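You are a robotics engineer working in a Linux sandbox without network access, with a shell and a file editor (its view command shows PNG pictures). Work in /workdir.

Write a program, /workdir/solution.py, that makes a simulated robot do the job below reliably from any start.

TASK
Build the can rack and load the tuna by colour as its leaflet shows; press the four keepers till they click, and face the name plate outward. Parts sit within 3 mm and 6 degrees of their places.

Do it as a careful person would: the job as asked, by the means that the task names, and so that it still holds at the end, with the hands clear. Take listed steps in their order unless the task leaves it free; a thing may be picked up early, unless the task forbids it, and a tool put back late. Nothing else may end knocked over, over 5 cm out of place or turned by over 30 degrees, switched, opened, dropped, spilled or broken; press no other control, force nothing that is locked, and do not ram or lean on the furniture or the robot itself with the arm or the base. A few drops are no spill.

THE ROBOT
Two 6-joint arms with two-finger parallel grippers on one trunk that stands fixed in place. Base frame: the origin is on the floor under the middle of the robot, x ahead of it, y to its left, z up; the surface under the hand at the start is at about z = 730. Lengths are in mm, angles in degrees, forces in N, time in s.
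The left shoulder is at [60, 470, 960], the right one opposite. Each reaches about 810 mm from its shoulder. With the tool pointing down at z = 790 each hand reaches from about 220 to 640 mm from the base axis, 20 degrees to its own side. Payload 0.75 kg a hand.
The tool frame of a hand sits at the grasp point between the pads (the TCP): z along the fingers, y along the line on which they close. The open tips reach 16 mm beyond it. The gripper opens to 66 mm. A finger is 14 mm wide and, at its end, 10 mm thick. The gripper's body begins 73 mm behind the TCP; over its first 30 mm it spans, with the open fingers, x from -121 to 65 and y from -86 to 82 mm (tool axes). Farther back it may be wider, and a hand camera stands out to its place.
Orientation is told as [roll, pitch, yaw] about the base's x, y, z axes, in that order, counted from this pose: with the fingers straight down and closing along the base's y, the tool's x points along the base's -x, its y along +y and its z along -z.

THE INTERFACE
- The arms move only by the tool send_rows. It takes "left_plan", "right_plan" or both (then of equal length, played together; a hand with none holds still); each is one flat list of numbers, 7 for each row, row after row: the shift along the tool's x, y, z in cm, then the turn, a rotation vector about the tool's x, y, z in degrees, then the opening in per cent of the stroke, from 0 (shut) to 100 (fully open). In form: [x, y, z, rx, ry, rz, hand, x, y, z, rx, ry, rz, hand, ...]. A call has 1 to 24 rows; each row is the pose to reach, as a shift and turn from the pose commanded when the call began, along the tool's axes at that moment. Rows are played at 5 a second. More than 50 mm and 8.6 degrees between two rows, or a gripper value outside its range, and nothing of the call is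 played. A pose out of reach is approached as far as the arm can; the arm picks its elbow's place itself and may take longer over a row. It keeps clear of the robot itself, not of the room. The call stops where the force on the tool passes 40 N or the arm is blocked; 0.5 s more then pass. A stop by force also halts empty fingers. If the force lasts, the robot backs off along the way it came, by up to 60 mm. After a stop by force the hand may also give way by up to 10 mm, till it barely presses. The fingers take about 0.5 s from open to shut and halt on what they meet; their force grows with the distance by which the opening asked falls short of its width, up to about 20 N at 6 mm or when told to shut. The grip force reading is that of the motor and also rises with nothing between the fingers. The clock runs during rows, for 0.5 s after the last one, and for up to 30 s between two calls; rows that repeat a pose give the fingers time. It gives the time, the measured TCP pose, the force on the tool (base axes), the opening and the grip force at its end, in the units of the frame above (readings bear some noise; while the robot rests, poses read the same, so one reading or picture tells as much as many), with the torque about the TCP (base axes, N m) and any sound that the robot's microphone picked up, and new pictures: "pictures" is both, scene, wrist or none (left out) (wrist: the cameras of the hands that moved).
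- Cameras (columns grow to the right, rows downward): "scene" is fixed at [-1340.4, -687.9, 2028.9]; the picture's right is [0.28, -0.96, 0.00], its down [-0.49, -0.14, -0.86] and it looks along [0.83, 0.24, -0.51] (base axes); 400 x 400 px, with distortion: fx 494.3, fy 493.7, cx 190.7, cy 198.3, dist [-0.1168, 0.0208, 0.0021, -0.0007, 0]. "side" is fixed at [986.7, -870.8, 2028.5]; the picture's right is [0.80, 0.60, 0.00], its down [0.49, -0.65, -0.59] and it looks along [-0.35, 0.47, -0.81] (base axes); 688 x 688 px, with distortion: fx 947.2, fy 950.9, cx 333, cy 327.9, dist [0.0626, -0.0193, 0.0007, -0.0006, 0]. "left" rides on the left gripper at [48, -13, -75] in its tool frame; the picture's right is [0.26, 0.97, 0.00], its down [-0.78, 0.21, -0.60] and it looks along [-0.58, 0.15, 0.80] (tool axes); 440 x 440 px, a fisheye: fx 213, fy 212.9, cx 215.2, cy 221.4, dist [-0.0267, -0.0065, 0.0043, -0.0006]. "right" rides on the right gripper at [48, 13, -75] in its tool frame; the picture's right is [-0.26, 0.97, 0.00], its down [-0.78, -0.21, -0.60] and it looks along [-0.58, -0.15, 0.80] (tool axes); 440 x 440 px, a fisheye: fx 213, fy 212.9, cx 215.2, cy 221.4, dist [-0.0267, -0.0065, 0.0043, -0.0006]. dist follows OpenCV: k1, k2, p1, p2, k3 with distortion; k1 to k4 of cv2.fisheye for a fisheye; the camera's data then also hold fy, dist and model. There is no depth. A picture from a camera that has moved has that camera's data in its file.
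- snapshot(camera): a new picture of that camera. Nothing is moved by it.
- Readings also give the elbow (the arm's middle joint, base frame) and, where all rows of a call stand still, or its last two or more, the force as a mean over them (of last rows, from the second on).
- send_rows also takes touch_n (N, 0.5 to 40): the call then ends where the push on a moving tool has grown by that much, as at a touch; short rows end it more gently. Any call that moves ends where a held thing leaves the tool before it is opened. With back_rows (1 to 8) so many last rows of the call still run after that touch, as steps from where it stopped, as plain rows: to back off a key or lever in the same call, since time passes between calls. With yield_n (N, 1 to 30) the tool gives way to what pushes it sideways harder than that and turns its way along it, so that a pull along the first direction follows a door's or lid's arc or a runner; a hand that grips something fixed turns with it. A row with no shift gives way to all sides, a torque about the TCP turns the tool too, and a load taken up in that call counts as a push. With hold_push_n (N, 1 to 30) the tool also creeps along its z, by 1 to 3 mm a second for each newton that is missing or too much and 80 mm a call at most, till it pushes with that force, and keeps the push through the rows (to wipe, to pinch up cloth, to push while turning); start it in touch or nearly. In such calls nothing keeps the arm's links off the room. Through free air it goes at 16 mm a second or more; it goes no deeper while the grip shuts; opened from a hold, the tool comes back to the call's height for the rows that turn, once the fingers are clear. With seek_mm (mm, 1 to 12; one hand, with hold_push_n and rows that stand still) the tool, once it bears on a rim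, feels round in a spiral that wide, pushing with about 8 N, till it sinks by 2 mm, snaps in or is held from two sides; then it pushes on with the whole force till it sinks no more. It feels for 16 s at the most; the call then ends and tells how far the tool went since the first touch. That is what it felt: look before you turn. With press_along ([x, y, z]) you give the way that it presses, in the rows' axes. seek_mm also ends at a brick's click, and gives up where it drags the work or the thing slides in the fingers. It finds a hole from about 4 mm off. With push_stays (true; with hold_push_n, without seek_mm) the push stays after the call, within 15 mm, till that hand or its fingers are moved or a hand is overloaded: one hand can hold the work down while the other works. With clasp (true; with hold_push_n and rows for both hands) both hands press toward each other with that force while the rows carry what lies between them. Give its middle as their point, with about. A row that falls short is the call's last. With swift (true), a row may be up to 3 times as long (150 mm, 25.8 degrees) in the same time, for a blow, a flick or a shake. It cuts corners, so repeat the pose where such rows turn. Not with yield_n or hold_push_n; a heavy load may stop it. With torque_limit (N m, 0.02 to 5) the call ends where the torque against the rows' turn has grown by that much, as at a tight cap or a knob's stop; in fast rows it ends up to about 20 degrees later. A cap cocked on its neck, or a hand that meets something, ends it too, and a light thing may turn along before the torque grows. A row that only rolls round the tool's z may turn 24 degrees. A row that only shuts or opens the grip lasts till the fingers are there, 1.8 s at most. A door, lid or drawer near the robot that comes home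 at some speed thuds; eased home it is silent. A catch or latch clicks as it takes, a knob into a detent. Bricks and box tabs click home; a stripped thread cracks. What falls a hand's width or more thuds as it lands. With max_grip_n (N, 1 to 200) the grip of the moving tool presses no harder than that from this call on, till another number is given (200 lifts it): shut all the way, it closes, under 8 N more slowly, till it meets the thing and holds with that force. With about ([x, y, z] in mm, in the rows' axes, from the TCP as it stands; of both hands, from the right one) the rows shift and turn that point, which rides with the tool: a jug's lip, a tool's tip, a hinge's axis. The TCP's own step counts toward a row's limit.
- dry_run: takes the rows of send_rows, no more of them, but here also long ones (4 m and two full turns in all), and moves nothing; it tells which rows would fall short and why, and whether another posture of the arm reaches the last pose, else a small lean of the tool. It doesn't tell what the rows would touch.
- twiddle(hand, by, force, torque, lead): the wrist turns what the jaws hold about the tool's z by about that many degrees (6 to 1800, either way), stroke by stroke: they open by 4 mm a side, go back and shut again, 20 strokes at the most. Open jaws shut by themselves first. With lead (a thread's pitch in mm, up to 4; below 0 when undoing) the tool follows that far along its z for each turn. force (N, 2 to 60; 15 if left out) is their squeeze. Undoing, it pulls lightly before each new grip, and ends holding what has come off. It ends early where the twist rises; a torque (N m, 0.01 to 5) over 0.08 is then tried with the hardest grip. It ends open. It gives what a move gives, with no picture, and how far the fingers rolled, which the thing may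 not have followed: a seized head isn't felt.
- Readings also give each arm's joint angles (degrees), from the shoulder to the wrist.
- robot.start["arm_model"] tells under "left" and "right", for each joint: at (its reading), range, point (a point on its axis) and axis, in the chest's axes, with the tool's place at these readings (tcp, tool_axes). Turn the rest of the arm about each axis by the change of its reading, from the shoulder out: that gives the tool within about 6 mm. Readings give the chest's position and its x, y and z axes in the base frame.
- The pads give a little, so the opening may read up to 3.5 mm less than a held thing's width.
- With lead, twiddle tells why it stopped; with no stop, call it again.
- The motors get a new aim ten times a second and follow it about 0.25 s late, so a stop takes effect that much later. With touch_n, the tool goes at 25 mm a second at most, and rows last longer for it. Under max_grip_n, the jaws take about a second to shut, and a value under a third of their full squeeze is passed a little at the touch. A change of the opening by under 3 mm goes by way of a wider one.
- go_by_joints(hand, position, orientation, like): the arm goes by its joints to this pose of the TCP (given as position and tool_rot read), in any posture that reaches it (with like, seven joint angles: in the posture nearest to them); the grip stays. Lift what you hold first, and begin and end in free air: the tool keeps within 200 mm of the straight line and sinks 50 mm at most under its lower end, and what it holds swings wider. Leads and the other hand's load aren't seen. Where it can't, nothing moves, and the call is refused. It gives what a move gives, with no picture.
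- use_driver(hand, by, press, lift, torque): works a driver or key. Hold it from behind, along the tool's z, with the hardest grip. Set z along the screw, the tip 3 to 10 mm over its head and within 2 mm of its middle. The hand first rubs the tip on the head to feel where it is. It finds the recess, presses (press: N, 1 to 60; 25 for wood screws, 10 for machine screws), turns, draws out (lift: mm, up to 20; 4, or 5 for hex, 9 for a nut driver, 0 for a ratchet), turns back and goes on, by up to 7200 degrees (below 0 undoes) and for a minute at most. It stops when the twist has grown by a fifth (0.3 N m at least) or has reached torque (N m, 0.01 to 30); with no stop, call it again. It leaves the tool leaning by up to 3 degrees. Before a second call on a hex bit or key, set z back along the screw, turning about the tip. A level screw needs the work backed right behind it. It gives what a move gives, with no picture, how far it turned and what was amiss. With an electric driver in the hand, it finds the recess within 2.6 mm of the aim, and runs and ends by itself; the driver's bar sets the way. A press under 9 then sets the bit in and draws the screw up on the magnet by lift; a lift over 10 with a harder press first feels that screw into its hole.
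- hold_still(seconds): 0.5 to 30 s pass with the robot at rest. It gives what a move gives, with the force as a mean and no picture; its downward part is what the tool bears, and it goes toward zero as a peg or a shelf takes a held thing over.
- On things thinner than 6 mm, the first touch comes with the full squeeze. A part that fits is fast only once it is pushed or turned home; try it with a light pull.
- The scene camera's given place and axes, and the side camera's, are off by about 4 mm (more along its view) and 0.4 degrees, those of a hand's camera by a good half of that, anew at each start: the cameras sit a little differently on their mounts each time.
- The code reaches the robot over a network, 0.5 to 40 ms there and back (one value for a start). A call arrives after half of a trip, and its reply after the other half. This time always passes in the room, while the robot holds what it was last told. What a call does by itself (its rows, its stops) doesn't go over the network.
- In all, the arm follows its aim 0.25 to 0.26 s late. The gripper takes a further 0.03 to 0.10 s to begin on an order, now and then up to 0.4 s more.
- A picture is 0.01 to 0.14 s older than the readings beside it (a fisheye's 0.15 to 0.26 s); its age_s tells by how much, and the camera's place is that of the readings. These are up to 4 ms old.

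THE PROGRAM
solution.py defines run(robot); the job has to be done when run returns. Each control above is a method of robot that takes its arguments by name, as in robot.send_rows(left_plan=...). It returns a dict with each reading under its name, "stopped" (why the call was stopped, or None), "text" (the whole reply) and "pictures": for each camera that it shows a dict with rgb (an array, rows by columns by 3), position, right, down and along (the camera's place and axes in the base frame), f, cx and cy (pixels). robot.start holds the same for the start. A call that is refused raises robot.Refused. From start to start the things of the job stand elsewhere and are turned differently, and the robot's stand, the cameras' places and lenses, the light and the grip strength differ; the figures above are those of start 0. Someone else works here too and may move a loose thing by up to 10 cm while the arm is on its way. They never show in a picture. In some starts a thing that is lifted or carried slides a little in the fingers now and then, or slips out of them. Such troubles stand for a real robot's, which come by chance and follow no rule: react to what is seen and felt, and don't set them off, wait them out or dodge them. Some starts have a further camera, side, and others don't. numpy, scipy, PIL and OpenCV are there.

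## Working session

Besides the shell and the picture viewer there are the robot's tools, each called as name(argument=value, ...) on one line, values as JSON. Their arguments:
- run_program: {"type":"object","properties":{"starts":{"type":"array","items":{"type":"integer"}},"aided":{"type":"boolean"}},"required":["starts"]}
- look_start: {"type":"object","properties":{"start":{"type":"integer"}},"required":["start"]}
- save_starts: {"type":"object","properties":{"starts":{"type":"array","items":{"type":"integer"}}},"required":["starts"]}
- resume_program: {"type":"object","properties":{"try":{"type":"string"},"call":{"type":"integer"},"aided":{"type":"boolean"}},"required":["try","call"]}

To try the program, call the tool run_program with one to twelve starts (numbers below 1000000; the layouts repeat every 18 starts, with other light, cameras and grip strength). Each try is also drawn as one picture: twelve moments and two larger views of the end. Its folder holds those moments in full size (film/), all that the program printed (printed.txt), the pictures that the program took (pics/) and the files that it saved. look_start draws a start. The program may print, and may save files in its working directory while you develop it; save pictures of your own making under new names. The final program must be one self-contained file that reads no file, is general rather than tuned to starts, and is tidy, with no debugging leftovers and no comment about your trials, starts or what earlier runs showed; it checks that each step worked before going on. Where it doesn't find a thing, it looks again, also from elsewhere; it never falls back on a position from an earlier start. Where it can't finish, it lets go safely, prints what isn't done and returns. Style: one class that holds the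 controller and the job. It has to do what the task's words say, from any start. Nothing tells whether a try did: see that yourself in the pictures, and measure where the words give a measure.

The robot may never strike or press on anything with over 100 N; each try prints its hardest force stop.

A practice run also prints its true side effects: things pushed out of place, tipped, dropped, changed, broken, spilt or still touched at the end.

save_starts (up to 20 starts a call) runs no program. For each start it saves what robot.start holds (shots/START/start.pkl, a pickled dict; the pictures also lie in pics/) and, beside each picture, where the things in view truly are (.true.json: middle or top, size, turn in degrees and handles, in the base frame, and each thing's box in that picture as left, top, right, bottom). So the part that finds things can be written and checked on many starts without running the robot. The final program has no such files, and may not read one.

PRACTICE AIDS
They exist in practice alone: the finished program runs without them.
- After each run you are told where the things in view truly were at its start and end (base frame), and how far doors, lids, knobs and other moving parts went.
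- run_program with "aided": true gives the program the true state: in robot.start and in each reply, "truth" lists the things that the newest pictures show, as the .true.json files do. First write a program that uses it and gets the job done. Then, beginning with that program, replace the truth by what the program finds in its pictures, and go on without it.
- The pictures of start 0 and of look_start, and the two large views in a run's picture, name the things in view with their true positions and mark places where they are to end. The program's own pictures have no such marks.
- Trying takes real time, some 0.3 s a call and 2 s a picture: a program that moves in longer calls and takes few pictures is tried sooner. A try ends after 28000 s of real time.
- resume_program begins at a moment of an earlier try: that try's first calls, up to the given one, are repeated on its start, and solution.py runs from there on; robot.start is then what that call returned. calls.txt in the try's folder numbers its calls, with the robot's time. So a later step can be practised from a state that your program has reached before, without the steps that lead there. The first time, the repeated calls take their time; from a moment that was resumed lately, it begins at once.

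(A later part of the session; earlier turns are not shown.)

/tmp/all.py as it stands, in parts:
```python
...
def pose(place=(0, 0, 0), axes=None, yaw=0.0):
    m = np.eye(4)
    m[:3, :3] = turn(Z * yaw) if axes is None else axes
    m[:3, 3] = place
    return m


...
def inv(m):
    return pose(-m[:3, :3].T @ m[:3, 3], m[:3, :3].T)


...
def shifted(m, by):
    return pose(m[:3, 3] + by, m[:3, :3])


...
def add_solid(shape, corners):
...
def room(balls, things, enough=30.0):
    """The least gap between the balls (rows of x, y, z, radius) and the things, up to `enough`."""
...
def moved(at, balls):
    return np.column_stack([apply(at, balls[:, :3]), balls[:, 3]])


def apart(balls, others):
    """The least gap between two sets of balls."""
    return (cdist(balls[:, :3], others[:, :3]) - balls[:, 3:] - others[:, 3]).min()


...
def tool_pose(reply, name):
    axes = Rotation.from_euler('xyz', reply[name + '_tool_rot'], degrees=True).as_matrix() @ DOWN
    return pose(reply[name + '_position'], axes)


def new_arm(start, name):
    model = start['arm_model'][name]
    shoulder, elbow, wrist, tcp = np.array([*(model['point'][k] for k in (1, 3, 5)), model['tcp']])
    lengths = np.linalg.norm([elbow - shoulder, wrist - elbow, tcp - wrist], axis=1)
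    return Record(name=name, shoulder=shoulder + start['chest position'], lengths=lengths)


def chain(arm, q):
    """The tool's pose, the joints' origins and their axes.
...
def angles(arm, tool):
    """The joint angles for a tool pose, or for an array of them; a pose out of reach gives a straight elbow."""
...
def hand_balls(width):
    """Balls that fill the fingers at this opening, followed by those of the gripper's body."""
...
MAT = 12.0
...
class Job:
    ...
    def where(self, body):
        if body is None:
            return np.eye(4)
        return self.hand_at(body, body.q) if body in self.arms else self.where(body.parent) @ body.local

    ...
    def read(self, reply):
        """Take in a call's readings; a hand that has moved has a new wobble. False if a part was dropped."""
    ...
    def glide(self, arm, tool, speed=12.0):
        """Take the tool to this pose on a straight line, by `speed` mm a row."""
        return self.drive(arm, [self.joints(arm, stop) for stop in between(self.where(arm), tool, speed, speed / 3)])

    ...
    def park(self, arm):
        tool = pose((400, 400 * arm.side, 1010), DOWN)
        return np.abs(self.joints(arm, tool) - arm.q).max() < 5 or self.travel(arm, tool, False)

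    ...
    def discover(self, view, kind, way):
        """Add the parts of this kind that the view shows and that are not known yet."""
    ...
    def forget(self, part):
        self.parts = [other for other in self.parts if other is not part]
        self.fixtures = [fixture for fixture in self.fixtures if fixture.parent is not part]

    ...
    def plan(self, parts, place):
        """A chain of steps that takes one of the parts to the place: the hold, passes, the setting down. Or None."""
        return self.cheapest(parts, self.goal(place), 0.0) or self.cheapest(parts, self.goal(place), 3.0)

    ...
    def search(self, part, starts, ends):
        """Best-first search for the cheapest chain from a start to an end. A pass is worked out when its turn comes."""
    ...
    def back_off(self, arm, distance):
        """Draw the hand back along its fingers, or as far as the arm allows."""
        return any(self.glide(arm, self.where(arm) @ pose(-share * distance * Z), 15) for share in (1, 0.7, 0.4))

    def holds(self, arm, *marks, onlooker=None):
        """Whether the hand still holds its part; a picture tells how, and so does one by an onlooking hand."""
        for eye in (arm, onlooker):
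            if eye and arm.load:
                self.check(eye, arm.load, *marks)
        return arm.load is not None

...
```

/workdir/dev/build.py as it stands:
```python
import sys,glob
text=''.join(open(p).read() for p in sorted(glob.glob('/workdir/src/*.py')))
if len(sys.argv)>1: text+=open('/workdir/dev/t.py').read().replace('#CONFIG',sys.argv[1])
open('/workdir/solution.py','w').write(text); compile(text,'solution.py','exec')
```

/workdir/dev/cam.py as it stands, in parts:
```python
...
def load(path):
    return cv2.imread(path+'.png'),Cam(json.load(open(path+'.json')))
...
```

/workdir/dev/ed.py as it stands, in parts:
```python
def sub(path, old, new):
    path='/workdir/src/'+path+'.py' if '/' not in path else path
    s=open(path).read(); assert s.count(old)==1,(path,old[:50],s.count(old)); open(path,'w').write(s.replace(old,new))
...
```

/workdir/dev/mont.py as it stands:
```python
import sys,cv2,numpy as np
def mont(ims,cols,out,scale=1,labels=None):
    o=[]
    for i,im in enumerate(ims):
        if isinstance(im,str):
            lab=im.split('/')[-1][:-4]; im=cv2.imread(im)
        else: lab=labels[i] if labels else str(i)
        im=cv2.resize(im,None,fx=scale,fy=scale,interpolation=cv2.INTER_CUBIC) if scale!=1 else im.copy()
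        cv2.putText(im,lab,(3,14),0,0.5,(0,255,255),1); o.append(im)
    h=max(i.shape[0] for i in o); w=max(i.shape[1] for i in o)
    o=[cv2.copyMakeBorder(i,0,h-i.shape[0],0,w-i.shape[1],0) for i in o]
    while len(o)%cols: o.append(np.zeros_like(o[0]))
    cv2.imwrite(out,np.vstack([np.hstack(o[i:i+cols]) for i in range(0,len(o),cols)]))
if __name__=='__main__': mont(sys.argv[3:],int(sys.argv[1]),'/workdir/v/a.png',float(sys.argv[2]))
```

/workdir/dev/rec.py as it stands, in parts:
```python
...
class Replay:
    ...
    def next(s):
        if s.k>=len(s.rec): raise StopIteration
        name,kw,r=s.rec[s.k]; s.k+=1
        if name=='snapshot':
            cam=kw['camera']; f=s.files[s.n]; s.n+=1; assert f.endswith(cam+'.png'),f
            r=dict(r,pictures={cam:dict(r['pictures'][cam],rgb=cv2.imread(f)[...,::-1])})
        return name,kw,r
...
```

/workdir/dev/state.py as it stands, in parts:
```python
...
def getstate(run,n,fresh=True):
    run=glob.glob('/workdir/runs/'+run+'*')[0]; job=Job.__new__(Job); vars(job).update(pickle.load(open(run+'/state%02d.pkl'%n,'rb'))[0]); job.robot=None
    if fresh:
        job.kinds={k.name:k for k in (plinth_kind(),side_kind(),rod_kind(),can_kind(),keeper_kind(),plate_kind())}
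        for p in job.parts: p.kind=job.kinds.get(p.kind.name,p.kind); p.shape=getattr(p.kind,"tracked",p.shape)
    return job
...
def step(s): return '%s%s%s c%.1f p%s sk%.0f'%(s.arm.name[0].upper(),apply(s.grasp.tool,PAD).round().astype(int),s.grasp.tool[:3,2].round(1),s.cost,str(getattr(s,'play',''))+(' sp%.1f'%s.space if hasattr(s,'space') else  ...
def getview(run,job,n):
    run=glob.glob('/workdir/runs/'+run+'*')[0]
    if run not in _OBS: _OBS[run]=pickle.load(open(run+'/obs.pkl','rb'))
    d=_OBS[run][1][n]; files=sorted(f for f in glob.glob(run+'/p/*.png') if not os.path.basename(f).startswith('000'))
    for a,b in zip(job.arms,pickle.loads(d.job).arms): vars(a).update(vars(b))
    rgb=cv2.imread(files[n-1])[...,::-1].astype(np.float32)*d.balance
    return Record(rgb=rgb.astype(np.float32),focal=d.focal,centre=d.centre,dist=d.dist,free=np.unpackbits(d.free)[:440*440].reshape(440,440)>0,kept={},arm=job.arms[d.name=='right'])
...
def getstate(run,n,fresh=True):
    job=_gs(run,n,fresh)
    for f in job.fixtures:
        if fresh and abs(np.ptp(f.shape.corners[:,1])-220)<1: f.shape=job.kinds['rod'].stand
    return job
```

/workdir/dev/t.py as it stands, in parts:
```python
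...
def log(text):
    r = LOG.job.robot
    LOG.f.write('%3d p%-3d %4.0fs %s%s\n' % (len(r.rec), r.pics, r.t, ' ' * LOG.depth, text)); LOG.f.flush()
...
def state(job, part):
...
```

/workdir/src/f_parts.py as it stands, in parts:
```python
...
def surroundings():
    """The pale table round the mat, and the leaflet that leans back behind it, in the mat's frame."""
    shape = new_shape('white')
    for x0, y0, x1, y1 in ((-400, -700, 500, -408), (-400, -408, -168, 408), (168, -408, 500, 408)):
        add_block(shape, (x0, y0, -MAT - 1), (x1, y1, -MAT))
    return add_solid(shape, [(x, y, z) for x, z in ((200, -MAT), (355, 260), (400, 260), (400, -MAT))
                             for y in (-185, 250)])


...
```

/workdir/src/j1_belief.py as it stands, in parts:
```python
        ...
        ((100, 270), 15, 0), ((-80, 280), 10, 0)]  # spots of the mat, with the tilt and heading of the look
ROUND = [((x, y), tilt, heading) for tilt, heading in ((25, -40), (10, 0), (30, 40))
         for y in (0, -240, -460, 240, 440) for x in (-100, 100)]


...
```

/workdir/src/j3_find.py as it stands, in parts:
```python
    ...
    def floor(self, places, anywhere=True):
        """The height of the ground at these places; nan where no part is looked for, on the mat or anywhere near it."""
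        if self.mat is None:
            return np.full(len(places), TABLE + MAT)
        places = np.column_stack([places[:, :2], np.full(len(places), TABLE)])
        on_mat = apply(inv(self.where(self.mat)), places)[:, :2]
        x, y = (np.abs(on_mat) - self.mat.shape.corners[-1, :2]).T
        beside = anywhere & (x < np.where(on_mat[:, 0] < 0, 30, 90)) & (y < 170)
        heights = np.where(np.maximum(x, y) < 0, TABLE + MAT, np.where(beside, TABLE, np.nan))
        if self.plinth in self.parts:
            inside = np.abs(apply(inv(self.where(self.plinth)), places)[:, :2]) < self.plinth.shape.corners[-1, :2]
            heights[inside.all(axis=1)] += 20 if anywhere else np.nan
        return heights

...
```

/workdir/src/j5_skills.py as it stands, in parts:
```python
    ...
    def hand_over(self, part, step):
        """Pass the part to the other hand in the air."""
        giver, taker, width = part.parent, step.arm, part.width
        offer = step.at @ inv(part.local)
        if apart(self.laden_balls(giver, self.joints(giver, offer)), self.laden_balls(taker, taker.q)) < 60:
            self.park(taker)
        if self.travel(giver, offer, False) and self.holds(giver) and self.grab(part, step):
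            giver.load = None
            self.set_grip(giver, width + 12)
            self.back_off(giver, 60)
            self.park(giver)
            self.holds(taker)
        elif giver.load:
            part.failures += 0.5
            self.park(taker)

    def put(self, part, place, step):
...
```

```bash
cd /workdir && awk '$1>=112 && $1<=132' runs/024_start1808/log.txt | cut -c1-190; echo; awk '$1>=172 && $1<=183' runs/024_start1808/log.txt | cut -c1-190; echo;  awk '$1>=305 && $1<=335' runs/024_start1839/log.txt | cut -c1-230
```

```text
113 p44   437s  check L side27 -> True share 0.96 vs place (0.1 0.2 -0.8)(-0.1 -0.7 0.1) errP (-0.2 0.2 -0.1) tilt 0
113 p44   437s  judge L side27 -> None OK
113 p44   437s fill #2rod
113 p44   437s  plan [rod20, rod22, rod23, rod24] #2rod -> [R[(0 25 0)](0.0 -0.6 -0.8) c4.9 play6.0, R[(0 25 0)](0.0 -0.6 -0.8) c2.0 play22.0]  [20s cpu]
113 p44   437s  pick R[(0 25 0)](0.0 -0.6 -0.8) c4.9 play6.0
117 p45   471s   check R rod22 -> True share 0.76 errP (3.5 1.6 1.3) tilt 0
121 p46   475s   check R rod22 -> True share 0.62 errP (3.5 0.6 1.4) tilt 1
122 p46   476s   !! send_rows stopped in row 2 (right hand): the held thing left the tool; the commanded pose is now the measured one []
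122 p46   476s   glide R (365 149 763) -> False 
124 p46   479s   grab rod22 R[(0 25 0)](0.0 -0.6 -0.8) c4.9 play6.0 -> False width 15.5
124 p46   479s  inspect rod22
127 p47   487s   forget rod22 -> None 
127 p47   487s   discover view rod -> [rod28] (364 179 760)0.54
127 p47   487s  plan [rod20, rod23, rod24, rod28] #2rod -> [R[(0 25 0)](0.0 -0.6 -0.8) c6.7 play6.0, R[(0 25 0)](0.0 -0.6 -0.8) c2.1 play22.0]  [31s cpu]
127 p47   487s  pick R[(0 25 0)](0.0 -0.6 -0.8) c6.7 play6.0
130 p48   525s   check R rod24 -> True share 0.68 errP (2.3 -0.7 1.4) tilt 0

172 p62   628s   check L rod23 -> True share 0.81 errP (3.3 -0.9 0.4) tilt 0
176 p63   632s   check L rod23 -> True share 0.66 errP (3.6 1.1 0.5) tilt 44
177 p63   634s   !! send_rows stopped in row 2 (left hand): the held thing left the tool; the commanded pose is now the measured one []
177 p63   634s   glide L (445 194 762) -> False 
179 p63   637s   grab rod23 L[(0 25 0)](0.0 -0.6 -0.8) c5.0 play6.0 -> False width 15.6
179 p63   637s  inspect rod23
181 p64   641s   forget rod23 -> None 
181 p64   641s   discover view rod -> [rod29] (445 165 759)0.67
181 p64   641s  plan [rod28, rod29] #4rod -> [L[(0 25 0)](0.0 -0.6 -0.8) c8.0 play6.0, L[(0 25 0)](0.0 -0.6 -0.8) c4.0 play10.0]  [20s cpu]
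181 p64   641s  pick L[(0 25 0)](0.0 -0.6 -0.8) c8.0 play6.0

307 p117  984s   check L plate6 -> None share 0.96 held (0.1 -0.1 0.3 -0.3 0.4 0.0) errP (-3.0 3.0 0.2) tilt 87
309 p118  986s   check L plate6 -> True share 0.82 held (0.1 -0.3 0.5 0.1 0.4 0.1) errP (-2.9 2.5 -0.2) tilt 87
311 p119  987s   check L plate6 -> False share 0.82 held (0.1 -0.3 0.5 0.1 0.4 0.1) errP (-2.9 3.4 0.5) tilt 87
312 p119  989s   grab plate6 L[(0 -54 31)](0.0 0.7 -0.8) c6.9 play16 -> True width 1.9
314 p119  991s   !! send_rows None ['right hand out of reach, approached as far as the arm can: row 1 (row 1: the arm would meet the other arm; short by 23.0 mm and 2.0 degrees)']
314 p119  991s   glide R (394 -94 949) -> False 
314 p119  991s   synchronise R -> None NOT IN STEP
315 p119  992s   !! send_rows None ['right hand out of reach, approached as far as the arm can: row 1 (row 1: the arm would meet the other arm; short by 26.0 mm and 3.0 degrees)']
315 p119  992s   glide R (411 -90 948) -> False 
315 p119  992s   synchronise R -> None NOT IN STEP
316 p119  993s   !! send_rows None ['right hand out of reach, approached as far as the arm can: row 1 (row 1: the arm would meet the other arm; short by 24.0 mm and 3.0 degrees)']
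316 p119  993s   glide R (429 -87 947) -> False 
316 p119  993s   travel R (400 -400 1010) -> False  [8s cpu]
317 p120  993s   check L plate6 -> None share 0.82 held (0.0 0.0 0.0 0.0 0.0 0.0) errP (-4.0 3.0 -0.7) tilt 86
317 p120  993s  plan [plate6] #10plate -> [L[(-0 -55 31)](0.0 0.7 -0.8) c0.0 play, L[(-0 -55 31)](0.0 0.7 -0.8) c7.2 play6.0] 
317 p120  993s  put plate6 #10plate L[(-0 -55 31)](0.0 0.7 -0.8) c7.2 play6.0
317 p120  993s   synchronise R -> None NOT IN STEP
318 p120 1011s   !! send_rows None ['right hand out of reach, approached as far as the arm can: row 1 (row 1: the arm would meet the other arm; short by 23.0 mm and 2.0 degrees)']
318 p120 1011s   travel R (400 -400 1010) -> False 
318 p120 1011s   travel L (588 67 825) -> False  [9s cpu]
318 p120 1011s  plan [plate6] #10plate -> [L[(-0 -55 31)](0.0 0.7 -0.8) c0.0 play, L[(-0 -55 31)](0.0 0.7 -0.8) c11.2 play6.0] 
318 p120 1011s  put plate6 #10plate L[(-0 -55 31)](0.0 0.7 -0.8) c11.2 play6.0
318 p120 1011s   synchronise R -> None NOT IN STEP
319 p120 1016s   !! send_rows None ['right hand out of reach, approached as far as the arm can: row 1 (row 1: the arm would meet the other arm; short by 35.0 mm and 4.0 degrees)']
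319 p120 1016s   travel R (400 -400 1010) -> False 
319 p120 1016s   travel L (588 67 825) -> False 
319 p120 1016s  plan [plate6] #10plate -> [L[(-0 -55 31)](0.0 0.7 -0.8) c0.0 play, L[(-0 -55 31)](0.0 0.7 -0.8) c15.2 play6.0] 
319 p120 1016s  put plate6 #10plate L[(-0 -55 31)](0.0 0.7 -0.8) c15.2 play6.0
319 p120 1016s   synchronise R -> None NOT IN STEP
320 p120 1020s   !! send_rows None ['right hand out of reach, approached as far as the arm can: row 1 (row 1: the arm would meet the other arm; short by 35.0 mm and 4.0 degrees)']
320 p120 1020s   travel R (400 -400 1010) -> False 
320 p120 1020s   travel L (588 67 825) -> False 
320 p120 1020s  plan [plate6] #10plate -> [L[(-0 -55 31)](0.0 0.7 -0.8) c0.0 play, L[(-0 -55 31)](0.0 0.7 -0.8) c19.2 play6.0] 
320 p120 1020s  put plate6 #10plate L[(-0 -55 31)](0.0 0.7 -0.8) c19.2 play6.0
324 p121 1036s   check L plate6 -> True share 0.79 held (-0.1 -0.6 -0.4 -0.4 0.5 0.1) vs place (3.3 0.1 34.0)(-0.1 -0.8 -0.0) errP (-1.0 2.7 4.0) tilt 1
330 p123 1050s   check L plate6 -> True share 0.68 held (-0.3 -3.8 2.9 0.9 -0.3 0.0) vs place (-1.4 2.1 20.1)(3.5 0.1 0.3) errP (-0.6 0.2 -1.0) tilt 4 MISSrod24
331 p124 1050s   check R plate6 -> False share 0.68 held (-0.2 -4.7 2.6 0.8 -0.2 0.1) vs place (-1.4 3.1 20.5)(3.6 0.1 0.2) errP (0.5 -0.8 0.4) tilt 4
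332 p124 1057s   seat L [5] -> True left (-0.1 0.1 -1.2)F(-9 4 2) push 2
333 p125 1057s   check L plate6 -> None share 0.68 held (-0.2 -4.7 2.6 0.8 -0.2 0.1) vs place (0.6 -0.5 3.5)(-0.2 -0.2 -0.0) errP (-0.6 -1.6 -0.6) tilt 0
334 p126 1057s   check R plate6 -> True share 0.58 held (-0.3 -4.9 2.9 0.7 -0.3 0.1) vs place (0.6 -0.3 3.3)(-0.1 -0.1 -0.0) errP (-0.6 -1.8 -0.8) tilt 0
```

```bash
cd /workdir && grep -l "would meet" runs/01[5-8]*/log.txt runs/02*/log.txt | while read f; do echo $f $(grep -c "would meet" $f); grep -B2 -m1 "would meet" $f | cut -c1-210; done; sed -n 300,325p runs/024_start1839/calls.txt | cut -c1-150
```

```text
runs/018_start1803/log.txt 1
346 p135  916s   check L plate6 -> True share 0.67 held (0.0 0.0 1.0 -0.6 0.2 -0.0) errP (-0.6 2.6 -0.7) tilt 88
348 p136  917s   check L plate6 -> True share 0.74 held (-0.2 -0.4 1.9 2.3 -0.3 0.0) errP (-1.1 2.7 -1.0) tilt 88
349 p136  918s   !! send_rows None ['left hand out of reach, approached as far as the arm can: row 1 (row 1: the arm would meet the other arm; short by 8.0 mm and 3.0 degrees)']
runs/020_start1803/log.txt 1
 20 p8    918s   check L plate6 -> True share 0.63 held (-0.5 -0.5 3.1 -1.4 -0.0 0.3) errP (-0.2 2.6 -1.0) tilt 88
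 22 p8    922s   grab plate6 L[(0 -54 31)](0.0 0.7 -0.8) c6.9 play16 -> True width 1.8
 24 p8    924s   !! send_rows None ['right hand out of reach, approached as far as the arm can: row 1 (row 1: the arm would meet the other arm; short by 13.0 mm and 1.0 degrees)']
runs/023_start1807/log.txt 1
209 p83   590s   check R keeper27 -> True share 0.91 held (0.0 0.1 -0.4 0.9 -1.0 -0.2)
211 p84   596s   check L keeper27 -> True share 0.70 held (-0.5 0.1 -0.3 0.9 -2.4 -0.1)
212 p84   597s   !! send_rows None ['left hand out of reach, approached as far as the arm can: row 4 (row 4: the arm would meet the other arm; short by 5.0 mm and 0.0 degrees)']
runs/024_start1839/log.txt 6
311 p119  987s   check L plate6 -> False share 0.82 held (0.1 -0.3 0.5 0.1 0.4 0.1) errP (-2.9 3.4 0.5) tilt 87
312 p119  989s   grab plate6 L[(0 -54 31)](0.0 0.7 -0.8) c6.9 play16 -> True width 1.9
314 p119  991s   !! send_rows None ['right hand out of reach, approached as far as the arm can: row 1 (row 1: the arm would meet the other arm; short by 23.0 mm and 2.0 degrees)']
300 964.6 s send_rows
301 964.7 s snapshot
302 971.2 s send_rows
303 974.5 s send_rows
304 974.6 s snapshot
305 981.1 s send_rows
306 984.1 s send_rows
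307 984.1 s snapshot
308 985.6 s send_rows
309 985.6 s snapshot
310 987.1 s send_rows
311 987.1 s snapshot
312 989.3 s send_rows
313 990.5 s send_rows
314 991.2 s send_rows
315 992.0 s send_rows
316 992.8 s send_rows
317 1001.3 s snapshot
318 1011.2 s send_rows
319 1015.9 s send_rows
320 1019.9 s send_rows
321 1028.3 s send_rows
322 1033.7 s send_rows
323 1035.7 s send_rows
324 1035.7 s snapshot
325 1037.7 s go_by_joints
```

```bash
cd /workdir && cat src/e_hand.py; S=1 W=3 python dev/va.py 024_start1839 118,119,120 | cut -c1-100
```

```text
# ---------------------------------------------------------------- the hands (tool frame)

OPEN = 66.0
PAD, TIP = np.array([3.5, 0.0, 7.0]), 15.7  # the middle of the grip; how far the fingers reach
FINGER = (  # convex pieces, as x, depth behind the pad's face, z
    [(x, t, 14.5) for x in (-1.1, 8.5) for t in (0, 2.3)]
    + [(x, t, -30) for x in (-17, 18) for t in (4, 21)]
    + [(-27, 6, -57), (-27, 25, -57), (24, 6, -57), (24, 26, -57)],
    [(x, t, z) for t in (5.5, 27)
     for x, z in ((19, -38), (29, -51), (31, -57), (29, -63), (24, -76), (-22, -76), (-27, -57))])


def finger(points, width, side):
    return (np.asarray(points, float) + (-0.3, width / 2, 1.2)) * (1, side, 1)


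def stated_mount(reply, name):
    picture = reply['pictures'][name]
    axes = Rotation.from_matrix(np.array([picture[k] for k in ('right', 'down', 'along')]).T).as_matrix()
    return inv(tool_pose(reply, name)) @ pose(picture['position'], axes)


def finger_outline(width, far):
    """The dark edges that the fingers show to their own camera, from which finger `far` is the farther."""
    shape = new_shape('black')
    for side in (-1, 1):
        lines = [((-1.9, 0.2, 12.6), (-23.7, 6.2, -48), (1, 1, 0)), ((0.8, 0, 14.5), (6.6, 0, 14.5), (0, 1, -1)),
                 ((9, 3.2, 12.3), (15.8, 17, -21.1), (-1, -1, 0))]
        if side == far:
            lines += [((13, 7.1, -57.4), (19, 7.1, -57.4), (0, 0, -1)), ((8.3, 4.7, -33), (10.4, 5.8, -44), (1, 0, 0))]
        for a, b, bright in lines:
            add_line(shape, finger(a, width, side), finger(b, width, side), X - Z, X - Z,
                     np.multiply(bright, (1, side, 1)))
    return add_block(shape, (0, 0, -200), (1, 1, -199))


def hide_fingers(view, mount, width):
    """Take the hand's own fingers and rail out of the view's free pixels."""
    mask = np.zeros(view.free.shape, np.uint8)
    for piece, side in itertools.product(FINGER, (-1, 1)):
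        corners = apply(inv(mount), finger(piece, width, side))
        shares = np.linspace(0, 1, 7)[:, None, None, None]
        pixels = project(view, corners[:, None] * shares + corners * (1 - shares)).reshape(-1, 2)
        cv2.fillConvexPoly(mask, cv2.convexHull(pixels.round().astype(np.int32)), 1)
    mask[int(view.centre[1] + 0.65 * view.focal[1]):] = 1
    view.free &= cv2.dilate(mask, np.ones((7, 7), np.uint8)) == 0


@functools.cache
def hand_shape(width):
    shape = new_shape('dark')
    for side in (-1, 1):
        add_solid(shape, finger(FINGER[0][:4] + FINGER[0][8:], width, side))
    for low, high in (((-27, -80, -105), (31, 80, -60)), ((-120, -26, -148), (24, 26, -97)),
                      ((-38, -38, -235), (38, 38, -100))):
        add_block(shape, low, high)
    return shape


@functools.cache
def hand_balls(width):
    """Balls that fill the fingers at this opening, followed by those of the gripper's body."""
    balls = []
    for side, z in itertools.product((-1, 1), (13.3, 10, 6, 1, -5, -12, -20, -29, -39, -50, -62)):
        inner, outer = 0.098 * (14.5 - z), min(2.3 + 0.414 * (14.5 - z), 27)
        back, front = -1.1 - 0.36 * min(14.5 - z, 72), 8.5 + 0.21 * (14.5 - z) + 6 * (z < -45)
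        r = (outer - inner) / 2
        for x in np.linspace(back + 0.8 * r, front - 0.8 * r, 3):
            balls.append([*finger((x, inner + r, z), width, side), r])
    balls += [[x, y, -88, 21] for x in (-10, 14) for y in np.linspace(-66, 66, 7)]
    balls += [[54, y, -85, 16] for y in (-13, 13)] + [[-50, 0, -125, 20]]
    balls += [[x, y, z, 23] for x, z in ((-78, -120), (-94, -113), (-103, -130), (-82, -132)) for y in (-10, 10)]
    return np.array(balls + [[-5, 0, z, 40] for z in (-135, -170, -205)])
118 plate6 0.82/66[ 0  0 -1]
119 plate6 0.67/54[-8  4  0]
120 
```

View /workdir/v/a.png

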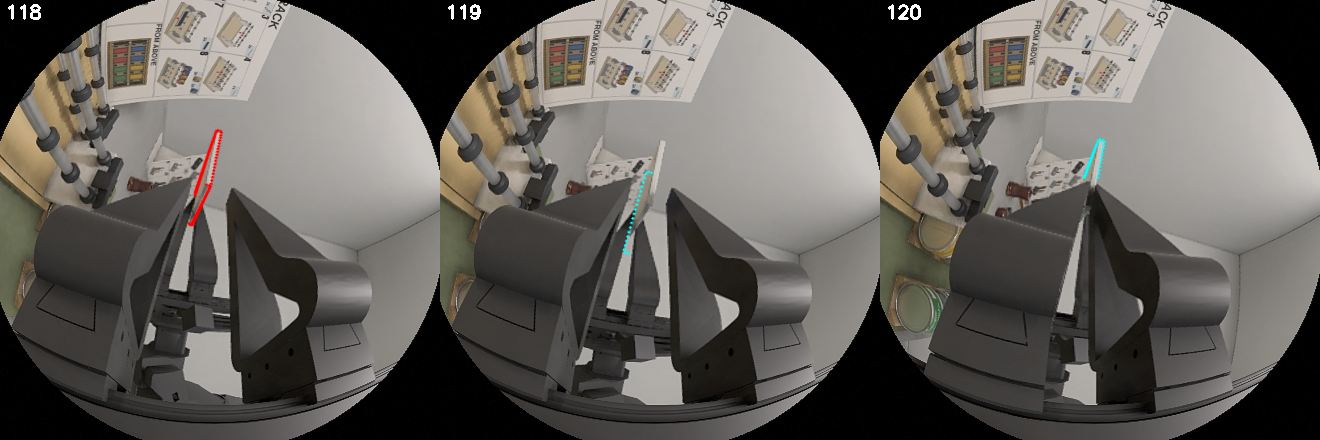

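```bash
cd /workdir && cat > dev/hg.py <<'E'
exec(open('/workdir/dev/tools.py').read())
import re
rows=[]
for d in sorted(glob.glob('/workdir/runs/018_start*')+glob.glob('/workdir/runs/02[34]_start*')):
    start,rec=pickle.load(open(d+'/rec.pkl','rb')); lines=open(d+'/log.txt').read().splitlines(); inh=False
    for i,l in enumerate(lines):
        if 'hand_over' in l: inh=True
        elif re.search(r's  (plan|put|pick)',l): inh=False
        m=re.search(r'^ *(\d+) .* grab (\w+?)\d+ ([LR])\S* .*-> (True|False)',l)
        if inh and m:
            n=int(m.group(1)); r=next(x[2] for x in rec[n-1::-1] if 'left_position' in x[2])
            tk='left' if m.group(3)=='L' else 'right'; gv='right' if tk=='left' else 'left'
            T,G=tool_pose(r,tk),tool_pose(r,gv)
            tb=moved(T,hand_balls(round(r[tk+'_width']))); 
            gaps=[apart(tb,moved(G@pose(-b*Z),hand_balls(round(r[gv+'_width']+12)))) for b in (0,15,30,45)]
            trip=any('would meet' in x for x in lines[i-2:i+3])
            rows.append((gaps[0],d[-4:],m.group(2),m.group(4),np.round(gaps).tolist(),trip))
rows.sort()
for r in rows[:22]: print(*r[1:])
print(len(rows),[r[1:] for r in rows[22:] if r[-1]])
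E
python dev/hg.py
```

```text
1805 keeper True [-16.0, -14.0, -7.0, 0.0] False
1806 side True [-4.0, -0.0, -2.0, -12.0] False
1839 can True [-4.0, -1.0, 9.0, 24.0] False
1821 can True [-3.0, -1.0, 10.0, 25.0] False
1809 keeper True [-3.0, 11.0, 25.0, 39.0] False
1807 keeper True [-2.0, -5.0, -11.0, -10.0] False
1809 keeper True [1.0, 15.0, 25.0, 37.0] False
1803 keeper True [2.0, 16.0, 26.0, 38.0] False
1821 keeper True [3.0, 17.0, 32.0, 47.0] False
1809 keeper True [4.0, 12.0, 10.0, 11.0] False
1839 keeper True [4.0, 16.0, 28.0, 37.0] False
1821 keeper True [4.0, 15.0, 27.0, 39.0] False
1812 keeper True [6.0, 18.0, 31.0, 44.0] False
1807 side True [6.0, 8.0, 6.0, -2.0] False
1816 keeper True [6.0, 17.0, 17.0, 21.0] False
1807 keeper True [6.0, 13.0, 23.0, 25.0] False
1803 keeper True [7.0, 19.0, 32.0, 44.0] False
1806 keeper True [7.0, 12.0, 12.0, 17.0] False
1814 keeper True [7.0, 11.0, 2.0, -7.0] False
1814 keeper True [8.0, 19.0, 33.0, 48.0] False
1810 side True [8.0, 12.0, 17.0, 25.0] False
1803 keeper True [8.0, 20.0, 32.0, 45.0] False
97 [('1839', 'plate', 'True', [10.0, 15.0, 6.0, -7.0], True), ('1807', 'keeper', 'False', [26.0, 35.0, 35.0, 26.0], True), ('1803', 'plate', 'False', [26.0, 33.0, 40.0, 33.0], True)]
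```

```bash
cd /workdir && cat > dev/hg.py <<'E'
exec(open('/workdir/dev/tools.py').read())
import re
rows=[]
for d in sorted(glob.glob('/workdir/runs/018_start*')+glob.glob('/workdir/runs/02[34]_start*')):
    start,rec=pickle.load(open(d+'/rec.pkl','rb')); lines=open(d+'/log.txt').read().splitlines(); inh=False
    V=pickle.load(open(d+'/obs.pkl','rb'))[1]; arms={n:new_arm(start,n) for n in ('left','right')}
    for i,l in enumerate(lines):
        if 'hand_over' in l: inh=True
        elif re.search(r's  (plan|put|pick)',l): inh=False
        m=re.search(r'^ *(\d+) p(\d+) .* grab (\w+?)\d+ ([LR])(.*) c.*-> (True|False)',l)
        if inh and m:
            n=int(m.group(1)); r=next(x[2] for x in rec[n-1::-1] if 'left_position' in x[2])
            tk='left' if m.group(4)=='L' else 'right'; gv='right' if tk=='left' else 'left'
            B=dict(zip(('left','right'),pickle.loads(V[int(m.group(2))].job).arms))
            T,G=(chain(arms[a],angles(arms[a],tool_pose(r,a))+B[a].offsets)[0]@B[a].local for a in (tk,gv))
            tb=moved(T,hand_balls(round(r[tk+'_width']))); gb=moved(G,hand_balls(round(r[gv+'_width'])))
            gaps=[apart(tb,moved(G@pose(-b*Z),hand_balls(round(r[gv+'_width']+12)))) for b in (0,15,30,45,60)]
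            app=[apart(gb,moved(T@pose(-b*Z),hand_balls(round(r[tk+'_width']+16)))) for b in (0,15,30,45)]
            trip=any('would meet' in x for x in lines[i-2:i+3])
            F=[np.round(x[2][tk+'_wrist_force']).tolist() for x in rec[n:n+2] if 'left_position' in x[2]]
            rows.append((min(gaps+app),d[-4:],n,m.group(3),m.group(6),np.round(gaps).astype(int).tolist(),np.round(app).astype(int).tolist(),trip,F))
rows.sort()
for r in rows[:20]: print(*r[1:])
print(len(rows),[r[1:] for r in rows[20:] if r[-2]])
E
python dev/hg.py
```

```text
1804 287 keeper True [9, -4, -14, -18, -12] [9, 22, 30, 34] False [[-3.0, 4.0, 1.0], [-4.0, 2.0, 2.0]]
1814 192 keeper True [7, -3, -12, -16, -11] [10, 18, 28, 34] False [[-2.0, 4.0, 1.0], [-3.0, 4.0, 0.0]]
1806 37 side True [10, 0, -9, -12, -7] [10, 20, 30, 36] False [[-3.0, -4.0, 0.0], [-2.0, -3.0, 1.0]]
1815 251 keeper True [10, -1, -9, -11, -5] [10, 22, 32, 38] False [[-2.0, 4.0, 1.0], [-2.0, 3.0, 0.0]]
1807 50 side True [11, 3, -6, -9, -5] [12, 21, 32, 37] False [[-4.0, -4.0, 2.0], [-3.0, -3.0, 1.0]]
1805 287 keeper True [9, 5, -3, -7, -4] [11, 20, 30, 36] False [[-2.0, 4.0, 2.0], [-3.0, 2.0, 1.0]]
1839 312 plate True [31, 24, 11, 1, -5] [31, 38, 43, 47] True [[-2.0, 6.0, 2.0], [-2.0, 4.0, 2.0]]
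1821 371 plate True [32, 20, 9, 0, -4] [32, 39, 44, 49] False [[0.0, -0.0, 1.0], [0.0, 0.0, 3.0]]
1813 323 keeper True [11, 10, 2, -1, 1] [13, 23, 34, 39] False [[2.0, -4.0, -0.0], [2.0, -4.0, -0.0]]
1807 283 keeper True [10, 9, 2, -1, 2] [11, 21, 32, 39] False [[3.0, -6.0, 1.0], [1.0, -2.0, -0.0]]
1812 258 keeper True [11, 3, 0, 2, 9] [11, 23, 34, 45] False [[-5.0, 5.0, 0.0], [-4.0, 5.0, -0.0]]
1814 53 side True [18, 28, 32, 37, 42] [21, 18, 9, 3] False [[-3.0, -2.0, 2.0], [-2.0, -3.0, 0.0]]
1815 53 side True [19, 28, 33, 37, 42] [21, 20, 11, 4] False [[-2.0, -4.0, 1.0], [-2.0, -3.0, -0.0]]
1817 193 keeper True [10, 12, 6, 5, 9] [13, 23, 34, 45] False [[3.0, -5.0, -0.0], [3.0, -4.0, -0.0]]
1801 51 side True [20, 31, 35, 40, 45] [23, 19, 11, 5] False [[-2.0, -3.0, 1.0], [-2.0, -3.0, 1.0]]
1805 225 keeper True [5, 18, 31, 45, 58] [11, 18, 29, 42] False [[-6.0, 6.0, 0.0], [-6.0, 5.0, 1.0]]
1821 238 keeper True [6, 18, 31, 44, 57] [11, 19, 31, 44] False [[-5.0, 5.0, -0.0], [-3.0, 3.0, 0.0]]
1804 352 keeper True [6, 17, 30, 45, 60] [9, 24, 39, 54] False [[-3.0, 5.0, 1.0], [-4.0, 4.0, 1.0]]
1810 292 keeper True [6, 14, 16, 22, 31] [11, 17, 28, 41] False [[-1.0, 2.0, 1.0], [-1.0, 2.0, 0.0]]
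1806 225 keeper True [6, 18, 22, 28, 35] [11, 20, 32, 44] False [[-4.0, 5.0, 0.0], [-5.0, 4.0, -0.0]]
97 [('1807', 214, 'keeper', 'False', [29, 38, 36, 28, 23], [32, 36, 40, 45], True, [[6.0, -3.0, 1.0], [6.0, -1.0, 1.0]]), ('1803', 351, 'plate', 'False', [51, 56, 54, 44, 36], [52, 57, 62, 68], True, [[-1.0, 1.0, -3.0], [-2.0, 0.0, -2.0]])]
```

```bash
cd /workdir && cat >> dev/hg.py <<'E'
print()
for run,n,tk in (('018_start1804',287,'left'),('023_start1806',37,'right'),('024_start1839',312,'left'),('024_start1814',192,'left')):
    d='/workdir/runs/'+run; start,rec=pickle.load(open(d+'/rec.pkl','rb')); V=pickle.load(open(d+'/obs.pkl','rb'))[1]; arms={n:new_arm(start,n) for n in ('left','right')}
    l=[l for l in open(d+'/log.txt') if l.startswith('%3d '%n) and 'grab' in l][0]; p=int(l.split()[1][1:]); print(l.strip())
    print([x.strip()[:230] for x in open(d+'/log.txt') if 'plan' in x and int(x.split()[0])<n][-1])
    tk='left' if ' L[' in l else 'right'; gv='right' if tk=='left' else 'left'; B=dict(zip(('left','right'),pickle.loads(V[p].job).arms))
    for k in (n-1,n,n+1):
        r=rec[k][2]
        T,G=(chain(arms[a],angles(arms[a],tool_pose(r,a))+B[a].offsets)[0]@B[a].local for a in (tk,gv))
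        print('  ',k+1,(inv(T)@G)[:3,3].round(),(inv(T)@G)[:3,2].round(2),(inv(T)@G)[:3,0].round(2),r[gv+'_wrist_force'],r[tk+'_wrist_force'])
        if k==n-1:
            a,b=hand_balls(round(r[tk+'_width'])),hand_balls(round(r[gv+'_width']+12)); D=np.linalg.norm(moved(T,a)[:,None,:3]-moved(G@pose(-45*Z),b)[None,:,:3],axis=2)-a[:,3,None]-b[None,:,3]
            i,j=np.unravel_index(D.argmin(),D.shape); print('   taker ball',a[i].round(),'giver ball',b[j].round())
E
python dev/hg.py | tail -25
```

```text
287 p105  744s   grab keeper27 L[(0 0 3)](-0.7 0.0 -0.7) c5.1 play16 -> True width 17.3
278 p102  725s  plan [keeper27] #8keeper -> [R[(26 0 7)](-0.2 0.0 -1.0) c0.0 play, L[(0 0 3)](-0.7 0.0 -0.7) c5.1 play16, L[(0 0 3)](-0.7 0.0 -0.7) c1.3 play22.0]
   287 [-28.  -0.  20.] [0.83 0.01 0.55] [ 0.55  0.   -0.83] [2.7, 2.7, -2.9] [-3.0, 5.5, 1.7]
   taker ball [ -94.   10. -113.   23.] giver ball [ 54.  13. -85.  16.]
   288 [-29.   0.  20.] [0.83 0.01 0.55] [ 0.55  0.   -0.83] [0.6, 1.1, -3.4] [-3.1, 4.3, 1.0]
   289 [-71.   6.   6.] [0.83 0.01 0.55] [ 0.55  0.01 -0.83] [6.5, 4.1, -2.2] [-3.8, 1.5, 1.7]
37 p14   149s   grab side21 R[(14 0 60)](0.9 0.0 -0.5) c5.9 play16 -> True width 11.5
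26 p11   122s  plan [side21] #0side -> [L[(38 -0 69)](0.0 -0.0 -1.0) c0.0 play, R[(14 0 60)](0.9 0.0 -0.5) c5.9 play16, R[(14 0 60)](0.9 0.0 -0.5) c1.3 play22.0]
   37 [-24.  -0.  22.] [ 0.86 -0.01  0.5 ] [ 0.5   0.   -0.86] [-0.6, 1.4, 0.4] [-1.9, -3.7, 1.5]
   taker ball [ -94.  -10. -113.   23.] giver ball [ 54. -13. -85.  16.]
   38 [-25.  -3.  21.] [ 0.86 -0.02  0.5 ] [ 0.5   0.01 -0.86] [-1.8, 3.3, 1.5] [-2.6, -3.7, 0.1]
   39 [-77.  -5.  -4.] [ 0.86 -0.02  0.51] [ 0.51  0.   -0.86] [4.0, -4.5, -2.8] [-2.2, -3.1, 1.1]
312 p119  989s   grab plate6 L[(0 -54 31)](0.0 0.7 -0.8) c6.9 play16 -> True width 1.9
301 p115  965s  plan [plate6] #10plate -> [R[(0 23 25)](-0.0 -0.0 -1.0) c0.0 play, L[(0 -54 31)](0.0 0.7 -0.8) c6.9 play16, L[(0 -54 31)](0.0 0.7 -0.8) c10.7 play6.0]
   312 [-59.   1.  60.] [0.66 0.01 0.75] [ 0.75 -0.01 -0.66] [0.1, 0.0, 0.4] [-2.9, 4.4, 1.7]
   taker ball [ -94.   10. -113.   23.] giver ball [ 54.  13. -85.  16.]
   313 [-59.   1.  59.] [0.66 0.01 0.75] [ 0.75 -0.01 -0.66] [-0.6, -0.2, 1.4] [-2.2, 5.5, 1.8]
   314 [-59.   1.  59.] [0.66 0.01 0.75] [ 0.75 -0.01 -0.66] [-0.4, -0.2, 1.3] [-1.8, 3.8, 1.7]
192 p76   642s   grab keeper28 L[(0 0 3)](-0.7 0.0 -0.7) c5.3 play16 -> True width 17.6
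182 p73   616s  plan [keeper28] #6keeper -> [R[(24 0 6)](-0.3 -0.0 -1.0) c0.0 play, L[(0 0 3)](-0.7 0.0 -0.7) c5.3 play16, L[(0 0 3)](-0.7 0.0 -0.7) c1.4 play22.0]
   192 [-24.   1.  19.] [ 0.86 -0.01  0.52] [ 0.52  0.01 -0.86] [2.6, 1.4, -1.7] [-3.5, 3.5, 2.9]
   taker ball [ -94.  -10. -113.   23.] giver ball [ 54. -13. -85.  16.]
   193 [-24.   0.  19.] [ 0.86 -0.01  0.52] [ 0.52  0.01 -0.86] [2.0, 1.9, -3.2] [-1.5, 4.3, 0.9]
   194 [-75.   6.  -4.] [ 0.85 -0.01  0.52] [ 0.52  0.02 -0.85] [5.0, 3.0, -1.1] [-2.7, 3.7, 0.4]
```

```bash
cd /workdir && cat dev/ed.py | head -20; sed -n 1,30p src/f_parts.py; grep -n -A8 "^def apart\|^def room\|^def between\|^def shifted\|^def moved" src/*.py | cut -c1-170 | head -70
```

```text
def sub(path, old, new):
    path='/workdir/src/'+path+'.py' if '/' not in path else path
    s=open(path).read(); assert s.count(old)==1,(path,old[:50],s.count(old)); open(path,'w').write(s.replace(old,new))
def span(path, a, b, new):
    path='/workdir/src/'+path+'.py' if '/' not in path else path
    s=open(path).read(); i=s.index(a); j=s.index(b,i) if b else len(s); open(path,'w').write(s[:i]+new+s[j:])


# ---------------------------------------------------------------- the parts of the kit

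MAT = 12.0
GROOVE, SLOT = 12.0, 12.0  # depths
PANEL = (57.5, 13, 33.6)  # the name's field: half its width, its lower and its upper edge
LOW, HIGH = 42.0, 87.0  # a side's steps
HALF_TURNS = [np.eye(4), pose(yaw=180)]


def skews(outward=0, rate=0.0, others=(0,), drops=(0,)):
    """Ways to depart from a pose. Rows: degrees away from the shoulder, about the tool's x and z; mm higher; cost."""
    signed = sorted({*others, *np.negative(others)})
    slants = [(a, 0, 0) for a in range(2, outward + 1, 2)] + [(0, b, c) for b in signed for c in signed]
    return np.array([(*slant, drop, rate * np.linalg.norm(slant) + 0.7 * drop) for slant in slants for drop in drops])


LOOSE = skews(16, 0.3, (0, 6, 12, 20, 28, 36))  # a part that lies free turns to fit the fingers


def new_kind(name, shape, rests, **facts):
    """A sort of part. `rests` are its ways to lie, as a turn and its origin's height; the first is on its stand."""
    kind = Record(
        name=name, shape=shape, tracked=shape, rests=[pose(Z * height, turn(by)) for by, height in rests],
        count=1, stand=None, symmetries=[np.eye(4)], rolls=False, weight=0.15, centre=np.zeros(3), grasps=[],
        least=60,  # pixels of edge that a picture has to show
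        match=0.45, sure=0.55,  # the merit of a fit where the part is expected, and anywhere
        paint=0.6, doubt=(2.0, 1.5),  # the share in its colour; how unsure its height and tilt are at first
        label=None, colours={}, twins=[np.eye(4)],  # colours with the way that they face; poses with the same outline
src/a_geom.py:64:def shifted(m, by):
src/a_geom.py-65-    return pose(m[:3, 3] + by, m[:3, :3])
src/a_geom.py-66-
src/a_geom.py-67-
src/a_geom.py-68-def nudged(m, step):
src/a_geom.py-69-    """m shifted by step[:3] and turned about its own origin by step[3:], both in the outer axes."""
src/a_geom.py-70-    return pose(m[:3, 3] + step[:3], turn(step[3:]) @ m[:3, :3])
src/a_geom.py-71-
src/a_geom.py-72-
--
src/a_geom.py:78:def between(a, b, shift, angle):
src/a_geom.py-79-    """Poses from after a up to b, at most so far apart."""
src/a_geom.py-80-    step = gap(b, a)
src/a_geom.py-81-    count = int(max(np.linalg.norm(step[:3]) / shift, np.linalg.norm(step[3:]) / angle)) + 1
src/a_geom.py-82-    return [nudged(a, step * k / count) for k in range(1, count)] + [b]
src/a_geom.py-83-
src/a_geom.py-84-
src/a_geom.py-85-def yaw_of(m):
src/a_geom.py-86-    return np.degrees(np.arctan2(m[1, 0] - m[0, 1], m[0, 0] + m[1, 1]))
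--
src/b_shapes.py:112:def room(balls, things, enough=30.0):
src/b_shapes.py-113-    """The least gap between the balls (rows of x, y, z, radius) and the things, up to `enough`."""
src/b_shapes.py-114-    for shape, at in things:
src/b_shapes.py-115-        local = (balls[:, :3] - at[:3, 3]) @ at[:3, :3]
src/b_shapes.py-116-        near = ((local - shape.middle) ** 2).sum(axis=1) < (shape.radius + enough + balls[:, 3]) ** 2
src/b_shapes.py-117-        if near.any():
src/b_shapes.py-118-            heights = shape.planes[..., :3] @ local[near].T + shape.planes[..., 3:]
src/b_shapes.py-119-            enough = min(enough, (heights.max(axis=1) - balls[near, 3]).min())
src/b_shapes.py-120-    return enough
--
src/b_shapes.py:123:def moved(at, balls):
src/b_shapes.py-124-    return np.column_stack([apply(at, balls[:, :3]), balls[:, 3]])
src/b_shapes.py-125-
src/b_shapes.py-126-
src/b_shapes.py:127:def apart(balls, others):
src/b_shapes.py-128-    """The least gap between two sets of balls."""
src/b_shapes.py-129-    return (cdist(balls[:, :3], others[:, :3]) - balls[:, 3:] - others[:, 3]).min()
```

```bash
cd /workdir && cat > /tmp/e.py <<'E'
exec(open('/workdir/dev/ed.py').read())
sub('f_parts',"MAT = 12.0\n","MAT = 12.0\nLEAFLET = (-185, 250)  # from where to where it stands behind the mat\n")
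sub('f_parts',"""    return add_solid(shape, [(x, y, z) for x, z in ((200, -MAT), (355, 260), (400, 260), (400, -MAT))
                             for y in (-185, 250)])""","""    profile = ((200, -MAT), (355, 260), (400, 260), (400, -MAT))
    return add_solid(shape, [(x, y, z) for x, z in profile for y in LEAFLET])""")
sub('j3_find',"""        beside = anywhere & (x < np.where(on_mat[:, 0] < 0, 30, 90)) & (y < 170)
""","""        behind = np.where((on_mat[:, 1] > LEAFLET[0]) & (on_mat[:, 1] < LEAFLET[1]), 70, 210)
        beside = anywhere & (x < np.where(on_mat[:, 0] < 0, 30, behind)) & (y < 190)
""")
sub('j1_belief',"""ROUND = [((x, y), tilt, heading) for tilt, heading in ((25, -40), (10, 0), (30, 40))
         for y in (0, -240, -460, 240, 440) for x in (-100, 100)]
""","""SPOTS = [(x, y) for y in (0, -240, -460, 240, 440) for x in (-100, 100)] + [(260, -290), (260, -470)]
ROUND = [(spot, tilt, heading) for tilt, heading in ((25, -40), (10, 0), (30, 40)) for spot in SPOTS]
""")
sub('j5_skills',"""            self.back_off(giver, 60)
            self.park(giver)
            self.holds(taker)
        elif giver.load:
            part.failures += 0.5
            self.park(taker)
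""","""            self.separate(giver, taker, part)
            self.park(giver)
            self.holds(taker)
        elif giver.load:
            part.failures += 0.5
            self.park(taker)

    def separate(self, giver, taker, part):
        \"\"\"Draw the open hand back, veering if the hands' cameras would meet; failing that, move the other one.\"\"\"
        hand, other = self.where(giver), self.balls(taker, taker.q, taker.width)

        def crowding(shift):
            balls = np.vstack([moved(shifted(hand, share * shift), hand_balls(round(giver.width)))
                               for share in (0.25, 0.5, 0.75, 1)])
            return -min(apart(balls, other), 10) - 3 * room(balls, [(part.shape, self.where(part))], 2)

        shifts = sorted((hand[:3, :3] @ (aside, 0, -60) for aside in (0, -20, 20, -40, 40, -60, 60)), key=crowding)
        moves = [(arm, sign * shift) for arm, sign in ((giver, 1), (taker, -1)) for shift in shifts[:2]]
        return any(self.glide(arm, shifted(self.where(arm), shift), 15) for arm, shift in moves)
""")
E
python /tmp/e.py && python dev/build.py && cat > dev/u25.py <<'E'
exec(open('/workdir/dev/state.py').read())
job=getstate('024_start1814',9)
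for p in list(job.parts):
    if p.kind.name=='keeper' and not p.place: job.forget(p)
for n in (112,113,83,82):
    j=pickle.loads(pickle.dumps(job)); v=getview('024_start1814',j,n); f=j.discover(v,j.kinds['keeper'],'lying'); print(n,[(j.where(p)[:3,3].round(),round(p.share,2)) for p in f])
    if f and n==83: keep=j,f[0]
j,p=keep; import time
for dx,dy in ((0,0),(40,0),(40,-80),(80,-60)):
    q=p.local.copy(); p.local=shifted(q,np.array([dx,dy,0.])); t=time.time(); s=j.plan([p],j.places[9]); print(p.local[:3,3].round(),s and [step(x) for x in s],round(time.time()-t)); p.local=q
E
python dev/u25.py
```

```text
112 []
113 []
83 [(array([ 630., -328.,  738.]), np.float64(0.89)), (array([ 724., -258.,  741.]), np.float64(0.85))]
82 [(array([ 727., -260.,  739.]), np.float64(0.93)), (array([ 623., -308.,  740.]), np.float64(0.62))]
[ 630. -328.  738.] ['R[25 -3  6][-0.  1.  0.] c5.8 p6.0 sk6', 'L[0 0 3][-0.7  0.  -0.7] c4.7 p16 sk0', 'L[0 0 3][-0.7  0.  -0.7] c3.4 p22.0 sk0'] 10
[ 670. -328.  738.] ['R[ 0 11 -8][ 0.  -1.   0.3] c3.1 p22.0 sk0', 'L[2 0 7][-0.6  0.  -0.8] c5.4 p16 sk0', 'L[2 0 7][-0.6  0.  -0.8] c4.3 p22.0 sk0'] 5
[ 670. -408.  738.] ['R[26  3  6][-0.3 -1.   0. ] c7.6 p6.0 sk6', 'L[0 0 3][-0.7  0.  -0.7] c4.6 p16 sk0', 'L[0 0 3][-0.7  0.  -0.7] c3.4 p22.0 sk0'] 10
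[ 710. -388.  738.] ['R[27  2  6][-0.7 -0.7  0. ] c15.1 p22.0 sk40', 'L[0 0 3][-0.7  0.  -0.7] c3.9 p16 sk0', 'L[0 0 3][-0.7  0.  -0.7] c3.4 p22.0 sk0'] 9
```

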